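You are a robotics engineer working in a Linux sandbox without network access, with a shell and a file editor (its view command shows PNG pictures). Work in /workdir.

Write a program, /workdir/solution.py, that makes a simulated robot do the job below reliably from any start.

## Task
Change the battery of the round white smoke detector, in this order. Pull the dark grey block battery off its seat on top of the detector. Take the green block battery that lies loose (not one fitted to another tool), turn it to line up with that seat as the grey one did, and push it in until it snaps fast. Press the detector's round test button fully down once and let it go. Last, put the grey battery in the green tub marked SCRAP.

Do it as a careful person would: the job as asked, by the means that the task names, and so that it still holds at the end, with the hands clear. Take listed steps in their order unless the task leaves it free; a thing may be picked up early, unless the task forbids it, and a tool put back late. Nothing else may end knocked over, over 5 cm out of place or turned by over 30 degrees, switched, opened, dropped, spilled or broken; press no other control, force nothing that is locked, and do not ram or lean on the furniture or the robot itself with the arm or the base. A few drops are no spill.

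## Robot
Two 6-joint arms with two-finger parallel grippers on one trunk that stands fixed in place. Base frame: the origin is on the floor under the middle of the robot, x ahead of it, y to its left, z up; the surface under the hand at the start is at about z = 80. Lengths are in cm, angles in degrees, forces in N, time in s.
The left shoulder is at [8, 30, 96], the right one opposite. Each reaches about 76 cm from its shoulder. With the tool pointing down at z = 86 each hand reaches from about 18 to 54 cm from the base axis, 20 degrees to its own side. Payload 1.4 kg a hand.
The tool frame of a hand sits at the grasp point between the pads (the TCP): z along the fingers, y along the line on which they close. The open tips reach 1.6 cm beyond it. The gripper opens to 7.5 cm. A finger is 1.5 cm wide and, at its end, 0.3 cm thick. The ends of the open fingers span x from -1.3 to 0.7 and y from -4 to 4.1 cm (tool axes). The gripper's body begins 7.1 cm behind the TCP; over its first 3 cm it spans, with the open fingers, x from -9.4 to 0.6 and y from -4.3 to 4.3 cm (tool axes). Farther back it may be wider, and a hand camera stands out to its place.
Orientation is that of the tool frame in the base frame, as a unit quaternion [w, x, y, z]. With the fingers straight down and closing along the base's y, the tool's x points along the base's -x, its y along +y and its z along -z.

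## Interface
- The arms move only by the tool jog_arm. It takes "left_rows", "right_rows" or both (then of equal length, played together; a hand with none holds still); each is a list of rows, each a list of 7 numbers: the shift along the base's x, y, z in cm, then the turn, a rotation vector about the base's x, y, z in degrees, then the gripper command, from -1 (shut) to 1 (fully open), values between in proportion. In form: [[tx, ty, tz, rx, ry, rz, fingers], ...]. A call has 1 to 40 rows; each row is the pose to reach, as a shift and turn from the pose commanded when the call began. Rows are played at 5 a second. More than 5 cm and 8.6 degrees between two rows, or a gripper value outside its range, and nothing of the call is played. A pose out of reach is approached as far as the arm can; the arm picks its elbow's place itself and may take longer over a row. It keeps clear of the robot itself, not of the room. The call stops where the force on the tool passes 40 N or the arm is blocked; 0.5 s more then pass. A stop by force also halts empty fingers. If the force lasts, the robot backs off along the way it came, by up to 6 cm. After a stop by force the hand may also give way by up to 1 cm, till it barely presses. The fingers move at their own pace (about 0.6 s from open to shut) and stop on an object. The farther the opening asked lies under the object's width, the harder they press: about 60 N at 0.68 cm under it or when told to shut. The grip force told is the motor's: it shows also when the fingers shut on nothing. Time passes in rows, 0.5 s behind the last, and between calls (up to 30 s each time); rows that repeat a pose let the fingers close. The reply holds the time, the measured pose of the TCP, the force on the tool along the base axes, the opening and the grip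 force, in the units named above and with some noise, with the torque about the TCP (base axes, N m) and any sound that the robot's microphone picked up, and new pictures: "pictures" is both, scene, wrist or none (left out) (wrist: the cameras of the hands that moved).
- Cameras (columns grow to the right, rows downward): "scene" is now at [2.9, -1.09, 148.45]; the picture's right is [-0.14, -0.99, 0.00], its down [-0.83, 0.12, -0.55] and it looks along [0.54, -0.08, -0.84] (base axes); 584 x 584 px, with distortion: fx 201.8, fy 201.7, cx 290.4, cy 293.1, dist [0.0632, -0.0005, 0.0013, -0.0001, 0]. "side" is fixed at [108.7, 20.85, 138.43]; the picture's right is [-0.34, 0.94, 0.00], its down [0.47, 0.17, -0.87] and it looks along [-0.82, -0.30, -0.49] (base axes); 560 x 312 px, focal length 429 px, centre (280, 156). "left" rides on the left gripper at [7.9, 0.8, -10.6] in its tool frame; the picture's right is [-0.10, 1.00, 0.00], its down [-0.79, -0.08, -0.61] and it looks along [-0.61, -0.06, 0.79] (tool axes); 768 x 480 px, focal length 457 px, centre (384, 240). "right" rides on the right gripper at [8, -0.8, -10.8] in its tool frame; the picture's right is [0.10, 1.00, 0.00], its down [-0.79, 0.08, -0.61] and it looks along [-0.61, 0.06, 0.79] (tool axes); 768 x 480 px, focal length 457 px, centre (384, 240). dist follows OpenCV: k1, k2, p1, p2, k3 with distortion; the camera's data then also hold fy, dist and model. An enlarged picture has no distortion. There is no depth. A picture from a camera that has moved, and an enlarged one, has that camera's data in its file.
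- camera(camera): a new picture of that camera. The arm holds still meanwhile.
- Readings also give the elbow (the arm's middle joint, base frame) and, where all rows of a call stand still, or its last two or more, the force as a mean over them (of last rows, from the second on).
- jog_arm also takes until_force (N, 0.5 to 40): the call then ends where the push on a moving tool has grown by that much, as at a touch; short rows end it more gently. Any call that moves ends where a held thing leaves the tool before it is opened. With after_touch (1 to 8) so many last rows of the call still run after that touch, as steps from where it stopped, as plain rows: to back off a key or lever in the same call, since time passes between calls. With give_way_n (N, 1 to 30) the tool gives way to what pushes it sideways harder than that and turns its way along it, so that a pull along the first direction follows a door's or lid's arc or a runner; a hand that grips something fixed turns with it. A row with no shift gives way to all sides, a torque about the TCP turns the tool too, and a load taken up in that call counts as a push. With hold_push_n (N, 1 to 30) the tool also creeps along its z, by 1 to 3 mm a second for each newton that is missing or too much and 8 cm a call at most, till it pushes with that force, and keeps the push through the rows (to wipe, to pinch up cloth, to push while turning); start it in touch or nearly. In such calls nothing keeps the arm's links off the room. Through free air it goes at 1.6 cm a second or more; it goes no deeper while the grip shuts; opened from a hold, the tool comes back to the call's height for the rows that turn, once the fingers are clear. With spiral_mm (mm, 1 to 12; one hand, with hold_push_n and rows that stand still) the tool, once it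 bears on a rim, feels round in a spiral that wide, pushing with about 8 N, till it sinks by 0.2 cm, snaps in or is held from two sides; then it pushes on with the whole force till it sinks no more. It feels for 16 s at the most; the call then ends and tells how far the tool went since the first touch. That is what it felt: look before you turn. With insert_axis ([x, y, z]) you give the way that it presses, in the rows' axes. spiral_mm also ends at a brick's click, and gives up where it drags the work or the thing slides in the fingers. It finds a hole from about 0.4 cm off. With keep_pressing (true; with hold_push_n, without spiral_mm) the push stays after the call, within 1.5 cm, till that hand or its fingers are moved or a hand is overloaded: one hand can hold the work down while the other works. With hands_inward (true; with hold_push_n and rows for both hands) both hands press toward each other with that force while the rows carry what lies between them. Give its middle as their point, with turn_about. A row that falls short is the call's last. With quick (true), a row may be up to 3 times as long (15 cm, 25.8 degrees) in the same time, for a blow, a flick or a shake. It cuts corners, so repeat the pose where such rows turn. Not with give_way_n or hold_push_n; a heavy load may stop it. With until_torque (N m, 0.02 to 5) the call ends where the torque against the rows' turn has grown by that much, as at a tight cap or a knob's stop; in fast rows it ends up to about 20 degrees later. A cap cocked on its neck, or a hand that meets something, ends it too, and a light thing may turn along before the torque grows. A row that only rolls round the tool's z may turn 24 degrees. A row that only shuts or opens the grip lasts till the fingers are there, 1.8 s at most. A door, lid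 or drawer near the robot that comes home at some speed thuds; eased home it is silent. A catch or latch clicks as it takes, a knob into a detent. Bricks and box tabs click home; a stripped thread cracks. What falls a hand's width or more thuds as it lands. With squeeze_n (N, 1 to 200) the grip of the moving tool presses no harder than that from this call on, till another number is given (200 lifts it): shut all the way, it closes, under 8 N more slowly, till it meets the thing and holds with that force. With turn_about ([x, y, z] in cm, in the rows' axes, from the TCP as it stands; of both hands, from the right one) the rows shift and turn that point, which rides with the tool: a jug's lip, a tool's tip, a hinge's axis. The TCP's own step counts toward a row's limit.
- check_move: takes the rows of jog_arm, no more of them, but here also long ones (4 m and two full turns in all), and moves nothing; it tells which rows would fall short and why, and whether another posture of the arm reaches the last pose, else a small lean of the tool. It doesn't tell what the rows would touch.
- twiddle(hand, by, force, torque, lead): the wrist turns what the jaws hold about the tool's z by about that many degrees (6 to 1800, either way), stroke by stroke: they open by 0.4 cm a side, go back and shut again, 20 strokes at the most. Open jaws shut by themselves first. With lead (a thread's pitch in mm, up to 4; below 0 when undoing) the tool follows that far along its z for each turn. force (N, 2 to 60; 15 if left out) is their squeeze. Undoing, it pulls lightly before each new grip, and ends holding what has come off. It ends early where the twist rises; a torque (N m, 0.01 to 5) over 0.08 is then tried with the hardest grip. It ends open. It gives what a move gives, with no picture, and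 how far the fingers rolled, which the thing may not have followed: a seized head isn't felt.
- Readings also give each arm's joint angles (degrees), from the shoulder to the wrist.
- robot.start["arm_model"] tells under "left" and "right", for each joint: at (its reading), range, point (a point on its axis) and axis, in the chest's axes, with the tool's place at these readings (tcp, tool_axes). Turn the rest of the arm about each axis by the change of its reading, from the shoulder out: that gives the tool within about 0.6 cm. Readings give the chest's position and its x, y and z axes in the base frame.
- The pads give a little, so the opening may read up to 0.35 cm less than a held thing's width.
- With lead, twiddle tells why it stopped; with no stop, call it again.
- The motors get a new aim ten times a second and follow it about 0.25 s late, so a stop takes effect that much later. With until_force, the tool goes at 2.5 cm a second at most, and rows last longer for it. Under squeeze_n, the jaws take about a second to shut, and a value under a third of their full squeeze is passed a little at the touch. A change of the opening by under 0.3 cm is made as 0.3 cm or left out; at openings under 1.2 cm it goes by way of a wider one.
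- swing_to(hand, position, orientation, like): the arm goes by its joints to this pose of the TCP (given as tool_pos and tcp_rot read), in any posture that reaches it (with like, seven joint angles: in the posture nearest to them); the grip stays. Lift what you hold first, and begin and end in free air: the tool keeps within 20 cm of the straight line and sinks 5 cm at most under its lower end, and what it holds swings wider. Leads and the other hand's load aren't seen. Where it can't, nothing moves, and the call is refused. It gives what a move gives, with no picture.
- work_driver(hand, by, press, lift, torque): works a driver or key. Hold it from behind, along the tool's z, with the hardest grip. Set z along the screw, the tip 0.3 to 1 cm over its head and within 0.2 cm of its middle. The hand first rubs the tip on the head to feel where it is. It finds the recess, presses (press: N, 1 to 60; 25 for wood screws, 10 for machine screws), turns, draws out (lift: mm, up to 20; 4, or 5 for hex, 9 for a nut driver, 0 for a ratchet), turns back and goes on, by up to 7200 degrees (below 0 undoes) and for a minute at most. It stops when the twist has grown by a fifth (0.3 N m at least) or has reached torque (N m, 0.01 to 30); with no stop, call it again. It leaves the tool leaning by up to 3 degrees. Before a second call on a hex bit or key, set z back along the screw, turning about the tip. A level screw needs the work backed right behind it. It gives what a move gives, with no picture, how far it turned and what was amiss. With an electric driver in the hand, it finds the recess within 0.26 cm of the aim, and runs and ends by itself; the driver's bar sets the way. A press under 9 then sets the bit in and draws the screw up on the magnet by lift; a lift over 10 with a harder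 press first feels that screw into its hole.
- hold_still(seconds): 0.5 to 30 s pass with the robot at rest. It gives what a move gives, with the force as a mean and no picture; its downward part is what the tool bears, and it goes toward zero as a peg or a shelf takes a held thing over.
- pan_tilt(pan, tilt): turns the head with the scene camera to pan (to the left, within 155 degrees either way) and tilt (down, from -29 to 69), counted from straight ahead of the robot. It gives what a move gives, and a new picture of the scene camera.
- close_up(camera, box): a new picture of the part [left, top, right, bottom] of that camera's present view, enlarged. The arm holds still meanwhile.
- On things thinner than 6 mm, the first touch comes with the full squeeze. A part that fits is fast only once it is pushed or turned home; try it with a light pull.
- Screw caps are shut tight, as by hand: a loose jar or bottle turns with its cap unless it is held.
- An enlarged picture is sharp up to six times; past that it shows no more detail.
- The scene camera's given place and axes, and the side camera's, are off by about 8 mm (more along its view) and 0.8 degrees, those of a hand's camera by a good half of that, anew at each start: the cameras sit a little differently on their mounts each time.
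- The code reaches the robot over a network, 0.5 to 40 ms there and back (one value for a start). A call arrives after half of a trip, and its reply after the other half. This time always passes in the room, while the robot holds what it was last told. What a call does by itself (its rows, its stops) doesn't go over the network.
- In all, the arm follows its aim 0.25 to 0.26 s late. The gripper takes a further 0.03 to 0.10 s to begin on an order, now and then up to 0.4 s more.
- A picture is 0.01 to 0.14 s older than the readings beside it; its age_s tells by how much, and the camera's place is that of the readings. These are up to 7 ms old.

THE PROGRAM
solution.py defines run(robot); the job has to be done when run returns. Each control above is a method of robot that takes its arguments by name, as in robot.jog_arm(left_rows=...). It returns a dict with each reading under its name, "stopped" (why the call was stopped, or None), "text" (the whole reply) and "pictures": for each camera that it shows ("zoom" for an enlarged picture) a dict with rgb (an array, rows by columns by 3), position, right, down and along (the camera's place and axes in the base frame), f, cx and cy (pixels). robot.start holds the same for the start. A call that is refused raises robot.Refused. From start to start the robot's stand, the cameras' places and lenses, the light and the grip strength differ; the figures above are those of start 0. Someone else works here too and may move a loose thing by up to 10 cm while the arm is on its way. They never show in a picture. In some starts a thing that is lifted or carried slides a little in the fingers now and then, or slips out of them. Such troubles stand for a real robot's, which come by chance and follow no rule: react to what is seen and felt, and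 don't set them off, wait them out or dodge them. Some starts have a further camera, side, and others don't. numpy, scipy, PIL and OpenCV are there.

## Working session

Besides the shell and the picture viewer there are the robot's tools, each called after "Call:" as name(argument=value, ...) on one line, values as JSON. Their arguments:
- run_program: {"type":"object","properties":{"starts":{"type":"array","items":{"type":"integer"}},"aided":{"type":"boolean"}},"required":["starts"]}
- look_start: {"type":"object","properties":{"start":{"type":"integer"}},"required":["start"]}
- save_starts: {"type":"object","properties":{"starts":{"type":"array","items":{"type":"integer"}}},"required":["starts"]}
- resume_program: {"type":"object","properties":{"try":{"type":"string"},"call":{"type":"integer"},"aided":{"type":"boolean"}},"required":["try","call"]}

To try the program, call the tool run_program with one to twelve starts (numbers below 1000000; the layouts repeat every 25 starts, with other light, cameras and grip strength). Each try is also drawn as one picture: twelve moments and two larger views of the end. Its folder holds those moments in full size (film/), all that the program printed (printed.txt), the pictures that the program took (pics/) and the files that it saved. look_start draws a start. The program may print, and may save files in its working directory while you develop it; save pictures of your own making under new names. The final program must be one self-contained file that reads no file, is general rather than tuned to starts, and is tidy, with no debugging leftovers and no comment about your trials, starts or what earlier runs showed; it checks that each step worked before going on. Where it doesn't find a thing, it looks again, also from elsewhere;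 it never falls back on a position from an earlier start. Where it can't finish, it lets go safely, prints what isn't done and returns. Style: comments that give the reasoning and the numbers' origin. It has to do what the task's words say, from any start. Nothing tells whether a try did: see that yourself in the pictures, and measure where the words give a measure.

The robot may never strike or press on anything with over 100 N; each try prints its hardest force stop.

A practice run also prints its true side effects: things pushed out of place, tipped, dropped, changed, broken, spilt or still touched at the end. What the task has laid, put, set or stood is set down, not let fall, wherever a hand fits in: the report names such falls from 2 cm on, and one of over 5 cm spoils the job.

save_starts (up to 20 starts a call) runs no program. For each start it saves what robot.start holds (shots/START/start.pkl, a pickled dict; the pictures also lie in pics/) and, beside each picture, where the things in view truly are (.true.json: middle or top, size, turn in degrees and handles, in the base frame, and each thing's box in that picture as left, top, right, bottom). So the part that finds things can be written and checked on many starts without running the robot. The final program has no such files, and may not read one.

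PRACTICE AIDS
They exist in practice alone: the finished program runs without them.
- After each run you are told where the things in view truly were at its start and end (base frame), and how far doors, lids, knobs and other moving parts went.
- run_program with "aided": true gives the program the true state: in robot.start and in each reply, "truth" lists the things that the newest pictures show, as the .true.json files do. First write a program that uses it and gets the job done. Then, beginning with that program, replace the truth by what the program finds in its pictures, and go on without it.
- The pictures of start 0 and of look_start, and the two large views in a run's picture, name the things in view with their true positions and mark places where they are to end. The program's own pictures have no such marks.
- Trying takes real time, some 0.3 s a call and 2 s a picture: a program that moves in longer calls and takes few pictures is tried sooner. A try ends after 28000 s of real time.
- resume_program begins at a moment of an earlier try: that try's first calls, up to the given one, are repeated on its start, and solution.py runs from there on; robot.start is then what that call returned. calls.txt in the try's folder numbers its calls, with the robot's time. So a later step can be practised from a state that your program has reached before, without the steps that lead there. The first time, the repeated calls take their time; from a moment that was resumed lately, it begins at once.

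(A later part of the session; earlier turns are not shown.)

```bash
cd /workdir; cat solution.py; ls runs | tail -8; wc -l dev/*.py
```

```text
import sys; sys.path.insert(0,'/workdir/dev')
import wrap, scen
from wrap import S
def main(robot):
    j=wrap.resumed(robot,38,(0,7.5)); j.snapped=j.pressed=True; j.scene[S.OLD]=S.level((49,-10,80.85))
    scen.grey(j,[(1,-15.8,0),(4,-16,0),(-2,-7.3,0),(1,-14.5,30),(4,-14.5,0),(-11,-12,-25)])
    j.work()
def run(robot): wrap.run(robot,main)
043_start45
043_start46
043_start47
044_start37
045_start37
046_start38
047_start38
048_start38
    11 dev/ana1.py
    11 dev/ana2.py
    11 dev/ana3.py
    17 dev/cal1.py
    37 dev/cal2.py
    61 dev/cal3.py
    10 dev/dbg.py
     8 dev/ed.py
    18 dev/exp_drop.py
    28 dev/exp_lag.py
    34 dev/exp_lag2.py
    11 dev/exp_r.py
    11 dev/exp_resume10.py
    26 dev/exp_tol.py
    32 dev/hold_search.py
    42 dev/kin.py
    41 dev/lib.py
    13 dev/mont.py
    40 dev/mot.py
     3 dev/normal.py
    13 dev/off.py
   417 dev/p1_vision.py
   234 dev/p1b_scene.py
   295 dev/p2_arm.py
   686 dev/p3_job.py
    12 dev/plot.py
    37 dev/scen.py
  1632 dev/sol.py
  1190 dev/sol_v1.py
  1543 dev/sol_v3.py
    20 dev/stats.py
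    15 dev/t1.py
    16 dev/t10.py
    20 dev/t11.py
    12 dev/t12.py
     4 dev/t13.py
    27 dev/t14.py
     6 dev/t2.py
    17 dev/t3.py
    36 dev/t4.py
    14 dev/t5.py
    18 dev/t6.py
    11 dev/t7.py
    11 dev/t8.py
    11 dev/t9.py
   124 dev/vis.py
    87 dev/wrap.py
  6973 total
```

```bash
cd /workdir; cat dev/lg.sh; cat dev/scen.py; cut -c1-220 runs/048_start38/log.txt | head -150
```

```text
#!/bin/sh
# lg.sh run [from] [n] : condensed log
grep -v -e mount -e let_go -e 'above' -e '] fit_new' -e '] press_button' -e oriented -e 'locate grey battery 0.[0-7].*\[6[67]' /workdir/runs/$1/log.txt | sed 's/ battery//; s/  */ /g' | cut -c1-${4:-190} | tail -n +${2:-1} | head -${3:-50}
"""scenario harness: the robot lays a battery in awkward places, then has to take it again"""
import sys; sys.path.insert(0,'/workdir/dev')
import wrap, numpy as np
from wrap import S, log, clock
def rel(j,x,y,yaw,stance=0):
    d=j.scene[S.DETECTOR].p; p=S.level(d+(x,y,0),yaw)@S.STANCES[stance]; return p.raised(S.extent(p,S.UP))
def put(j,thing,target,depth=0):
    b=j.scene[thing]
    for flip in S.FLIPS[:2]:
      for arm in (j.right,j.left):
        t=target@flip
        for way in S.ways_round(b):
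            g=S.grasp_on(b,way); grasp=g.inverse()@b
            if abs(S.bearing(t@grasp.inverse()))<110 and j.room(arm,thing,t,t@grasp.inverse())>1 and j.room(arm,thing,b,g)>2:
                j.pick(arm,thing,way); j.carry(arm,t); j.set_down(arm,t); return
    assert depth==0
    j.scene[thing]=target; arm,axes,shift=j.drag_plan(thing); j.scene[thing]=b
    put(j,thing,target.shifted(shift),1)
    j.drag_plan=lambda t:(arm,axes,-shift); j.drag_clear(thing); del j.drag_plan
def retry(j,f,n=5):
    fresh=False
    for k in range(n):
        try:
            j.let_go()
            if not fresh: j.survey()
            return f()
        except S.Setback as e: S.print('setback:',e); fresh=isinstance(e,S.Surprise)
    S.print('GAVE UP'); return 'fail'
def grey(j,cases):
    for c in cases:
        S.print('--- placing',c)
        if retry(j,lambda: put(j,S.OLD,rel(j,*c)))=='fail': return
        j.survey(); S.print('--- TEST',c,wrap.tr('grey block battery'),'tub',wrap.tr('green offcut tub'))
        def test():
            j.take(j.right,S.OLD,lambda: j.way_to_take(j.right,S.OLD,j.scene[S.OLD])); j.move_aside(S.OLD)
        if retry(j,test)=='fail': return
        j.survey(); S.print('--- OK',wrap.tr('grey block battery'),'tub',wrap.tr('green offcut tub'),'det',wrap.tr('smoke detector'))
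[0 t0]   mount left 1.00 [-0.56  0.04  0.15] [-0.4 -0.6 -0.2]
[0 t0]   mount right 0.79 [0.02 0.28 0.27] [-1.2  0.6 -0.7]
[1 t117] >> --- placing (1, -15.8, 0)
[1 t117] let_go []
[1 t117] survey []
[5 t124]   above smoke detector 0.90/1.00 [49.96  1.54 80.  ] [0.  0.  0.4] | true [49.9, 0.0, 81.5] y0.0 t0 o001
[6 t124]   above scrap tub 1.00/1.00 [ 51.92 -26.23  83.5 ] [ 0. -0. -0.] | true [52.0, -28.0, 83.5] y-90.0 t0 o002
[7 t124]   above grey battery 0.42/1.00 [43.01 -8.22 82.3 ] [ 7.5 89.8 -7.5] | true [41.9, -9.9, 80.8] y0.0 t0 o003
[8 t124]   above grey battery 0.92/1.00 [41.95 -8.34 80.85] [0.  0.  0.1] | true [41.9, -9.9, 80.8] y0.0 t0 o004
[9 t124]   above green battery 1.00/1.00 [49.95  3.52 83.85] [ 0.  -0.  -0.4] | true [49.9, 2.0, 83.9] y0.0 t0 o005
[9 t124]     oriented [49.95  3.52 83.85] [ 0.  -0.  -0.4]
[9 t124]     drag_plan right -20.0 25.0 [-2.5   4.33  0.  ]
[9 t124] pick ['right', 'the grey battery', (1, 1, 22)]
[11 t135]   mount right 1.00 [0.05 0.32 0.28] [-1.   0.4 -0.5]
[11 t135]   locate smoke detector 0.91/0.91 [49.83 -0.04 79.4 ] [-0.   1.8  1.9] d [-0.1 -1.6 -0.6 -0.   1.8  1.5] | true [49.9, 0.0, 81.5] y0.0 t0 o006
[11 t135]     align right [-0.25  1.8   0.33] [ 0.  -1.8 -1.5]
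[14 t138]   locate grey battery 1.00/1.00 [41.81 -8.44 80.88] [ 0.1 -0.5 -0.4] d [-0.1 -0.1  0.   0.1 -0.5 -0.5] | true [41.9, -9.9, 80.8] y0.0 t0 o007
[15 t139]    settle r [0.2, 1.5] [41.47 -8.4  84.49] err [ 0.04  0.04  0.18 -0.29 -0.15 -0.06] F [0.9, -0.1, 2.0] w 4.01
[16 t139]   locate grey battery 0.99/1.00 [41.74 -8.26 80.87] [ 0.3 -0.  -0.1] d [-0.1  0.2 -0.   0.3 -0.   0.2] | true [41.9, -9.9, 80.8] y0.0 t0 o008
[16 t139] close_on ['right', 'the grey battery', (1, 1, 22)]
[19 t143]    settle r [0.12] [41.33 -8.29 81.92] err [-0.04 -0.03 -0.19 -0.22  0.1  -0.04] F [-5.4, -3.5, 0.2] w 4.01
[20 t144]    fingers r [0.0] [41.36 -8.29 81.95] err  F [-3.0, -1.2, -0.1] w 2.51
[20 t144] carry ['right', '[48.46 -9.93 80.85] [0. 0. 0.]']
[23 t148]    settle r [0.15] [47.96 -9.95 83.97] err [-0.09 -0.02 -0.13 -0.02  0.11 -0.02] F [-7.8, -2.9, -0.7] w 2.51
[29 t153]    touch_down r [] [ 47.89 -10.13  82.17] err [-0.16 -0.2   0.27 -0.07  0.22  0.2 ] F [1.5, 0.8, 5.8] w 2.49
[29 t153] release ['right']
[31 t156]    fingers r [3.89] [ 47.88 -10.    82.23] err  F [1.0, -0.1, 0.3] w 3.9
[32 t157] drag_clear ['the grey battery']
[36 t161]   locate grey battery 1.00/0.85 [ 48.24 -10.05  80.81] [-0.2 -0.  -0.3] d [-0.1  0.1 -0.3 -0.2 -0.  -0.5] | true [48.4, -11.6, 80.8] y-1.0 t0 o009
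[41 t166]    settle r [0.15] [48.13 -9.99 84.35] err [ 0.06  0.    0.04  0.2  -0.18 -0.18] F [2.2, 1.9, -0.4] w 0.0
[45 t170]    touch_down r [] [48.07 -9.87 83.48] err [ 0.    0.12  0.17 -0.14 -0.21  0.23] F [3.4, 1.1, 4.7] w 0.0
[46 t171]    push r [5.0] [48.01 -9.85 83.45] err [-0.06  0.02 -0.03 -0.11  0.02 -0.02] F [-0.1, -1.4, 4.6] w 0.0
[47 t175]    push r [5.0, 0.5] [ 50.64 -15.21  83.45] err [-0.93  0.72 -0.03  0.73  1.43  0.44] F [-4.0, 1.3, 4.3] w 0.0
[48 t176]    push r [0] [ 50.56 -14.94  83.55] err [-0.08  0.27  0.1   0.05 -0.01  0.36] F [2.9, 0.8, -0.8] w 0.0
[48 t176] survey []
[52 t181]   above smoke detector 0.89/1.00 [49.96  1.54 80.  ] [0.  0.  0.4] | true [49.9, 0.0, 81.5] y0.0 t0 o010
[53 t181]   above scrap tub 1.00/1.00 [ 51.97 -26.71  83.5 ] [ 0.   0.  -0.5] | true [52.1, -28.5, 83.5] y-91.0 t0 o011
[54 t181]   locate grey battery 0.73/1.00 [ 50.32 -14.27  81.  ] [-0.4  1.  -2.5] d [-0.1  0.   0.2 -0.4  0.9 -0.2] | true [50.4, -15.9, 80.8] y-2.0 t0 o012
[54 t181]   above grey battery 0.73/1.00 [ 50.42 -14.3   80.85] [ 0.   0.  -2.5] | true [50.4, -15.9, 80.8] y-2.0 t0 o013
[55 t181]   locate grey battery 0.74/1.00 [ 29.19 -17.39  81.67] [-41.   82.5  48.6] d [-0.   0.  -0.2  3.1  3.3  0.4] | true [50.4, -15.9, 80.8] y-2.0 t0 o014
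[55 t181]   above grey battery 0.74/1.00 [ 28.95 -17.22  82.3 ] [-44.7  81.7  44.7] | true [50.4, -15.9, 80.8] y-2.0 t0 o015
[56 t181]   locate grey battery 0.72/1.00 [ 32.17 -30.78  82.69] [ -0.6   2.2 -89.3] d [-0.1  0.1  0.3  0.9  1.7  0.1] | true [50.4, -15.9, 80.8] y-2.0 t0 o016
[56 t181]   above grey battery 0.72/1.00 [ 32.98 -31.64  80.85] [  0.    0.  -89.3] | true [50.4, -15.9, 80.8] y-2.0 t0 o017
[57 t181]   locate grey battery 0.73/1.00 [ 31.33 -26.76  84.49] [ -0.2  -3.4 -90.5] d [-0.1  0.1  0.3 -2.3 -2.1 -2.9] | true [50.4, -15.9, 80.8] y-2.0 t0 o018
[57 t181]   above grey battery 0.73/1.00 [ 32.93 -28.28  80.85] [ -0.    0.  -90.5] | true [50.4, -15.9, 80.8] y-2.0 t0 o019
[58 t181]   locate grey battery 0.77/1.00 [ 50.35 -14.29  80.94] [-0.5  0.5 -2.3] d [ 0.  -0.  -0.  -0.4  0.4 -0.1] | true [50.4, -15.9, 80.8] y-2.0 t0 o020
[58 t181]   above grey battery 0.77/1.00 [ 50.41 -14.31  80.85] [ 0.   0.  -2.3] | true [50.4, -15.9, 80.8] y-2.0 t0 o021
[59 t181]   locate grey battery 0.71/1.00 [ 32.17 -30.8   82.67] [ -1.3   2.5 -89.6] d [-0.2  0.2  0.4  0.7  2.3  0.2] | true [50.4, -15.9, 80.8] y-2.0 t0 o022
[59 t181]   above grey battery 0.71/1.00 [ 32.96 -31.64  80.85] [  0.    0.  -89.6] | true [50.4, -15.9, 80.8] y-2.0 t0 o023
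[59 t181] peer_into_tub []
[61 t190]   mount right 1.00 [0.05 0.32 0.28] [-1.   0.4 -0.5]
[61 t190]   locate scrap tub 1.00/0.34 [ 51.92 -26.35  83.9 ] [ 1.3 -0.1 -0.6] d [-0.1  0.4  0.4  1.3 -0.1 -0.1] | true [52.1, -28.5, 83.5] y-91.0 t0 o024
[61 t190]     align right [-0.23  2.02 -0.22] [-1.3 -1.7 -1.5]
[61 t190]     find_in_tub False  [50.4, -15.9, 80.8] y-2.0 t0
[62 t194] seek ['left', 'the grey battery']
[65 t196]   above grey battery 0.85/0.55 [ 51.11 -12.95  80.85] [ 0.  -0.   3.5] | true [50.4, -15.9, 80.8] y-2.0 t0 o025
[66 t196]   above grey battery 0.88/0.36 [53.41  7.6  82.3 ] [-62.   73.6  62. ] | true [50.4, -15.9, 80.8] y-2.0 t0 o026
[67 t196]   locate grey battery 0.70/0.55 [ 50.79 -12.1   81.6 ] [89.8  1.8  3.2] d [-0.   0.1 -0.  -0.2 -0.7 -3.2] | true [50.4, -15.9, 80.8] y-2.0 t0 o027
[67 t196]   above grey battery 0.70/0.55 [ 50.99 -12.43  81.3 ] [90.   2.5  2.5] | true [50.4, -15.9, 80.8] y-2.0 t0 o028
[68 t196]   locate grey battery 0.58/1.00 [66.56 11.46 82.3 ] [ 58.9  74.5 -55. ] d [-0.1  0.   0.1  0.3 -2.5 -2.5] | true [50.4, -15.9, 80.8] y-2.0 t0 o029
[68 t196]   above grey battery 0.58/1.00 [66.57 11.46 82.3 ] [ 57.2  76.2 -57.2] | true [50.4, -15.9, 80.8] y-2.0 t0 o030
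[69 t196]   locate grey battery 0.79/0.39 [53.29  7.46 82.42] [-54.2  79.   53.6] d [-0.  -0.  -0.  -0.5  0.5 -0.5] | true [50.4, -15.9, 80.8] y-2.0 t0 o031
[69 t196]   above grey battery 0.79/0.39 [53.38  7.41 82.3 ] [-53.8  77.9  53.8] | true [50.4, -15.9, 80.8] y-2.0 t0 o032
[70 t196]   above grey battery 0.00/0.00 [54.62 29.1  81.3 ] [89.8  7.8  7.8] | true [50.4, -15.9, 80.8] y-2.0 t0 o033
[71 t203] seek ['right', 'the grey battery']
[74 t205]   above grey battery 1.00/0.59 [ 50.01 -13.94  80.85] [ 0.  -0.  -2.3] | true [50.4, -15.9, 80.8] y-2.0 t0 o034
[76 t208]   above green battery 1.00/1.00 [49.95  3.52 83.85] [ 0.  -0.  -0.4] | true [49.9, 2.0, 83.9] y0.0 t0 o035
[76 t208]     oriented [49.95  3.52 83.85] [ 0.  -0.  -0.4]
[76 t208] >> --- TEST (1, -15.8, 0) [50.4, -15.9, 80.8] y-2.0 t0 tub [52.1, -28.5, 83.5] y-91.0 t0
[76 t208] let_go []
[76 t208] survey []
[78 t208]   above smoke detector 0.90/1.00 [49.96  1.54 80.  ] [0.  0.  0.4] | true [49.9, 0.0, 81.5] y0.0 t0 o036
[79 t208]   above scrap tub 1.00/1.00 [ 51.97 -26.7   83.5 ] [ 0.   0.  -0.5] | true [52.1, -28.5, 83.5] y-91.0 t0 o037
[80 t208]   locate grey battery 0.75/1.00 [ 50.1  -14.2   81.32] [-0.7  1.6 -2.6] d [-0.2  0.1  0.3 -0.7  1.4 -0.6] | true [50.4, -15.9, 80.8] y-2.0 t0 o038
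[80 t208]   above grey battery 0.75/1.00 [ 50.43 -14.3   80.85] [ 0.   0.  -2.6] | true [50.4, -15.9, 80.8] y-2.0 t0 o039
[81 t208]   locate grey battery 0.75/1.00 [ 29.16 -17.37  81.74] [-41.1  82.5  48.3] d [ 0.   0.  -0.2  2.9  3.1  0.5] | true [50.4, -15.9, 80.8] y-2.0 t0 o040
[81 t208]   above grey battery 0.75/1.00 [ 28.94 -17.23  82.3 ] [-44.6  81.8  44.6] | true [50.4, -15.9, 80.8] y-2.0 t0 o041
[82 t208]   locate grey battery 0.71/1.00 [ 32.23 -30.85  82.55] [ -2.    2.1 -89.8] d [-0.2  0.2  0.4  0.1  2.5 -0.2] | true [50.4, -15.9, 80.8] y-2.0 t0 o042
[82 t208]   above grey battery 0.71/1.00 [ 32.98 -31.64  80.85] [  0.    0.  -89.8] | true [50.4, -15.9, 80.8] y-2.0 t0 o043
[83 t208]   locate grey battery 0.75/1.00 [ 31.32 -26.75  84.51] [ -0.2  -3.8 -90.6] d [-0.1  0.1  0.3 -2.6 -2.4 -2.4] | true [50.4, -15.9, 80.8] y-2.0 t0 o044
[83 t208]   above grey battery 0.75/1.00 [ 32.93 -28.28  80.85] [ -0.    0.  -90.7] | true [50.4, -15.9, 80.8] y-2.0 t0 o045
[84 t208]   locate grey battery 0.72/1.00 [ 32.53 -31.07  82.07] [  1.3  -8.3 -85.4] d [ 0.1  0.  -0.  -4.4 -6.3  4.1] | true [50.4, -15.9, 80.8] y-2.0 t0 o046
[84 t208]   above grey battery 0.72/1.00 [ 33.07 -31.64  80.85] [  0.    0.  -85.5] | true [50.4, -15.9, 80.8] y-2.0 t0 o047
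[85 t208]   locate grey battery 0.75/1.00 [ 30.92 -24.41  78.82] [ 37.6  83.  -36.1] d [ 0.3 -0.4 -0.4 -0.2 -1.  -7.3] | true [50.4, -15.9, 80.8] y-2.0 t0 o048
[85 t208]   above grey battery 0.75/1.00 [ 29.54 -23.19  82.3 ] [ 37.   84.4 -37. ] | true [50.4, -15.9, 80.8] y-2.0 t0 o049
[85 t208] peer_into_tub []
[87 t218]   mount right 1.00 [0.05 0.32 0.28] [-1.   0.4 -0.5]
[87 t218]   locate scrap tub 1.00/0.38 [ 51.91 -26.29  83.45] [ 0.6  0.1 -0.7] d [-0.1  0.4 -0.   0.6  0.1 -0.2] | true [52.1, -28.5, 83.5] y-91.0 t0 o050
[87 t218]     align right [-0.24  2.11 -0.23] [-1.9 -1.8 -1.5]
[87 t218]     find_in_tub False  [50.4, -15.9, 80.8] y-2.0 t0
[88 t221] seek ['left', 'the grey battery']
[91 t224]   locate grey battery 0.82/0.56 [ 51.18 -12.99  80.71] [ 4.   6.7 -5.4] d [  0.2  -0.2  -0.2   3.6   7.2 -12.2] | true [50.4, -15.9, 80.8] y-2.0 t0 o051
[91 t224]   above grey battery 0.82/0.56 [ 51.09 -12.83  80.85] [ 0.  -0.  -5.4] | true [50.4, -15.9, 80.8] y-2.0 t0 o052
[92 t224]   above grey battery 0.87/0.55 [ 51.07 -12.88  80.85] [ 0.  -0.   2.3] | true [50.4, -15.9, 80.8] y-2.0 t0 o053
[94 t229]   above green battery 1.00/1.00 [49.95  3.51 83.85] [ 0.  -0.  -0.4] | true [49.9, 2.0, 83.9] y0.0 t0 o054
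[94 t229]     oriented [49.95  3.51 83.85] [ 0.  -0.  -0.4]
[94 t229] take ['right', 'the grey battery', <function grey.<locals>.test.<locals>.<lambda> at 0x7eff585ffd80>]
[94 t229] move_aside ['the grey battery']
[94 t229] drag_clear ['the grey battery']
[94 t229]     drag_plan right -0.0 25.0 [-4.33  2.5   0.  ]
[96 t233]   mount right 1.00 [0.05 0.32 0.28] [-1.   0.4 -0.5]
[96 t233]   locate smoke detector 0.90/0.86 [49.88  1.71 79.35] [-1.7 -0.1  0.6] d [-0.1  0.2 -0.7 -1.7 -0.1  0.2] | true [49.9, 0.0, 81.5] y0.0 t0 o055
[96 t233]     align right [-0.16  1.7   0.3 ] [-0.2 -1.6 -1.7]
[100 t238]   locate grey battery 0.98/1.00 [ 50.38 -14.34  80.81] [ 0.7  0.2 -2.1] d [-0.7 -1.5 -0.   0.7  0.3 -4.4] | true [50.4, -15.9, 80.8] y-2.0 t0 o056
[106 t244]    FAILED settle r [ 49.5  -14.85  83.53] err [-0.69 -0.51 -0.78 -0.2   0.3  -0.18] F [-5.1, -1.8, -0.7]
[106 t244] >> setback: the right hand does not get to its place
[106 t244] let_go []
[106 t244] survey []
[110 t248]   above smoke detector 0.90/1.00 [49.96  1.54 80.  ] [0.  0.  0.4] | true [49.9, 0.0, 81.5] y0.0 t0 o057
[111 t248]   above scrap tub 1.00/1.00 [ 51.97 -26.71  83.5 ] [ 0.   0.  -0.5] | true [52.1, -28.5, 83.5] y-91.0 t0 o058
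[112 t248]   locate grey battery 0.75/1.00 [ 50.33 -14.27  81.  ] [ 0.1  0.5 -2.3] d [-0.1  0.   0.1  0.1  0.4  0.2] | true [50.4, -15.9, 80.8] y-2.0 t0 o059
[112 t248]   above grey battery 0.75/1.00 [ 50.43 -14.3   80.85] [ 0.  -0.  -2.3] | true [50.4, -15.9, 80.8] y-2.0 t0 o060
[113 t248]   locate grey battery 0.75/1.00 [ 29.19 -17.39  81.66] [-40.9  82.6  48.4] d [ 0.1  0.1 -0.2  3.4  2.9  4.3] | true [50.4, -15.9, 80.8] y-2.0 t0 o061
[113 t248]   above grey battery 0.75/1.00 [ 28.95 -17.23  82.3 ] [-44.6  81.8  44.6] | true [50.4, -15.9, 80.8] y-2.0 t0 o062
[114 t248]   locate grey battery 0.72/1.00 [ 32.15 -30.77  82.73] [ -0.6   2.3 -89.3] d [-0.1  0.1  0.3  1.   1.8  0.2] | true [50.4, -15.9, 80.8] y-2.0 t0 o063
[114 t248]   above grey battery 0.72/1.00 [ 32.98 -31.64  80.85] [  0.    0.  -89.3] | true [50.4, -15.9, 80.8] y-2.0 t0 o064
[115 t248]   locate grey battery 0.74/1.00 [ 31.32 -26.75  84.52] [ -0.2  -3.2 -90.4] d [-0.1  0.1  0.3 -2.2 -2.  -2.8] | true [50.4, -15.9, 80.8] y-2.0 t0 o065
[115 t248]   above grey battery 0.74/1.00 [ 32.93 -28.28  80.85] [ -0.    0.  -90.4] | true [50.4, -15.9, 80.8] y-2.0 t0 o066
[116 t248]   locate grey battery 0.70/1.00 [ 32.49 -31.    82.21] [  2.1  -6.8 -84.7] d [ 0.1  0.1  0.1 -3.  -5.8  4.9] | true [50.4, -15.9, 80.8] y-2.0 t0 o067
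[116 t248]   above grey battery 0.70/1.00 [ 33.08 -31.63  80.85] [  0.    0.  -84.8] | true [50.4, -15.9, 80.8] y-2.0 t0 o068
[117 t248]   locate grey battery 0.74/1.00 [ 50.35 -14.28  80.96] [-0.3  0.6 -2.3] d [ 0.  -0.  -0.  -0.3  0.5 -0.4] | true [50.4, -15.9, 80.8] y-2.0 t0 o069
[117 t248]   above grey battery 0.74/1.00 [ 50.42 -14.3   80.85] [ 0.   0.  -2.3] | true [50.4, -15.9, 80.8] y-2.0 t0 o070
[117 t248] peer_into_tub []
[119 t258]   mount right 1.00 [0.05 0.32 0.28] [-1.   0.4 -0.5]
[119 t258]   locate scrap tub 1.00/0.36 [ 51.96 -26.5   83.86] [ 1.4 -0.1 -0.9] d [-0.   0.2  0.4  1.4 -0.1 -0.4] | true [52.1, -28.5, 83.5] y-91.0 t0 o071
[119 t258]     align right [-0.15  1.9  -0.2 ] [-1.6 -1.6 -1.7]
[119 t258]     find_in_tub False  [50.4, -15.9, 80.8] y-2.0 t0
[120 t262] seek ['left', 'the grey battery']
[123 t264]   locate grey battery 0.82/0.51 [ 50.93 -12.76  81.03] [ 0.2 -0.9  3.4] d [ 0.  -0.  -0.   0.3 -0.7 -3. ] | true [50.4, -15.9, 80.8] y-2.0 t0 o072
[123 t264]   above grey battery 0.82/0.51 [ 51.04 -12.96  80.85] [0.  0.  3.4] | true [50.4, -15.9, 80.8] y-2.0 t0 o073
[124 t264]   above grey battery 0.00/0.00 [53.48  7.44 82.3 ] [ 31.2  86.  -31.2] | true [50.4, -15.9, 80.8] y-2.0 t0 o074
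[125 t264]   locate grey battery 0.85/0.54 [ 51.29 -13.2   80.58] [ 4.2  6.2 -4.7] d [ 0.1 -0.1 -0.2  4.   6.2 -7. ] | true [50.4, -15.9, 80.8] y-2.0 t0 o075
[125 t264]   above grey battery 0.85/0.54 [ 51.11 -12.9   80.85] [ 0.  -0.  -4.7] | true [50.4, -15.9, 80.8] y-2.0 t0 o076
[126 t264]   locate grey battery 0.65/1.00 [66.69 11.39 82.01] [ 59.4  71.2 -53.7] d [-0.1  0.   0.2 -0.2 -5.8 -4.4] | true [50.4, -15.9, 80.8] y-2.0 t0 o077
[126 t264]   above grey battery 0.65/1.00 [66.34 11.49 82.3 ] [ 57.3  76.1 -57.3] | true [50.4, -15.9, 80.8] y-2.0 t0 o078
[127 t264]   locate grey battery 0.71/0.73 [74.88 10.61 80.56] [42.7  1.7  3.3] d [ -0.6  -0.1  -0.1 -46.9  -2.6  -0.3] | true [50.4, -15.9, 80.8] y-2.0 t0 o079
[127 t264]   above grey battery 0.71/0.73 [74.47 10.71 80.85] [-0.   0.   3.4] | true [50.4, -15.9, 80.8] y-2.0 t0 o080
[128 t264]   above grey battery 0.00/0.00 [53.88 28.9  81.3 ] [89.8  7.9  7.9] | true [50.4, -15.9, 80.8] y-2.0 t0 o081
[129 t271] seek ['right', 'the grey battery']
[132 t274]   above grey battery 1.00/0.58 [ 50.05 -14.22  80.85] [ 0.   0.  -2.4] | true [50.4, -15.9, 80.8] y-2.0 t0 o082
[134 t277]   above green battery 1.00/1.00 [49.95  3.52 83.85] [ 0.  -0.  -0.4] | true [49.9, 2.0, 83.9] y0.0 t0 o083
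[134 t277]     oriented [49.95  3.52 83.85] [ 0.  -0.  -0.4]
[134 t277] take ['right', 'the grey battery', <function grey.<locals>.test.<locals>.<lambda> at 0x7eff585ffd80>]
[134 t277] move_aside ['the grey battery']
[134 t277] drag_clear ['the grey battery']
[134 t277]     drag_plan right -40.0 25.0 [-2.5   4.33  0.  ]
[136 t281]   mount right 1.00 [0.05 0.32 0.28] [-1.   0.4 -0.5]
[136 t281]   locate smoke detector 0.89/0.87 [49.95  1.5  79.34] [-1.5  0.1  0.3] d [-0.  -0.  -0.7 -1.5  0.1 -0.1] | true [49.9, 0.0, 81.5] y0.0 t0 o084
[136 t281]     align right [-0.15  1.68  0.32] [-0.1 -1.7 -1.6]
[140 t286]   locate grey battery 0.94/0.63 [ 50.18 -14.46  80.83] [ 0.3  0.5 -2.4] d [ 0.1 -0.2 -0.   0.3  0.5  0. ] | true [50.4, -15.9, 80.8] y-2.0 t0 o085
```

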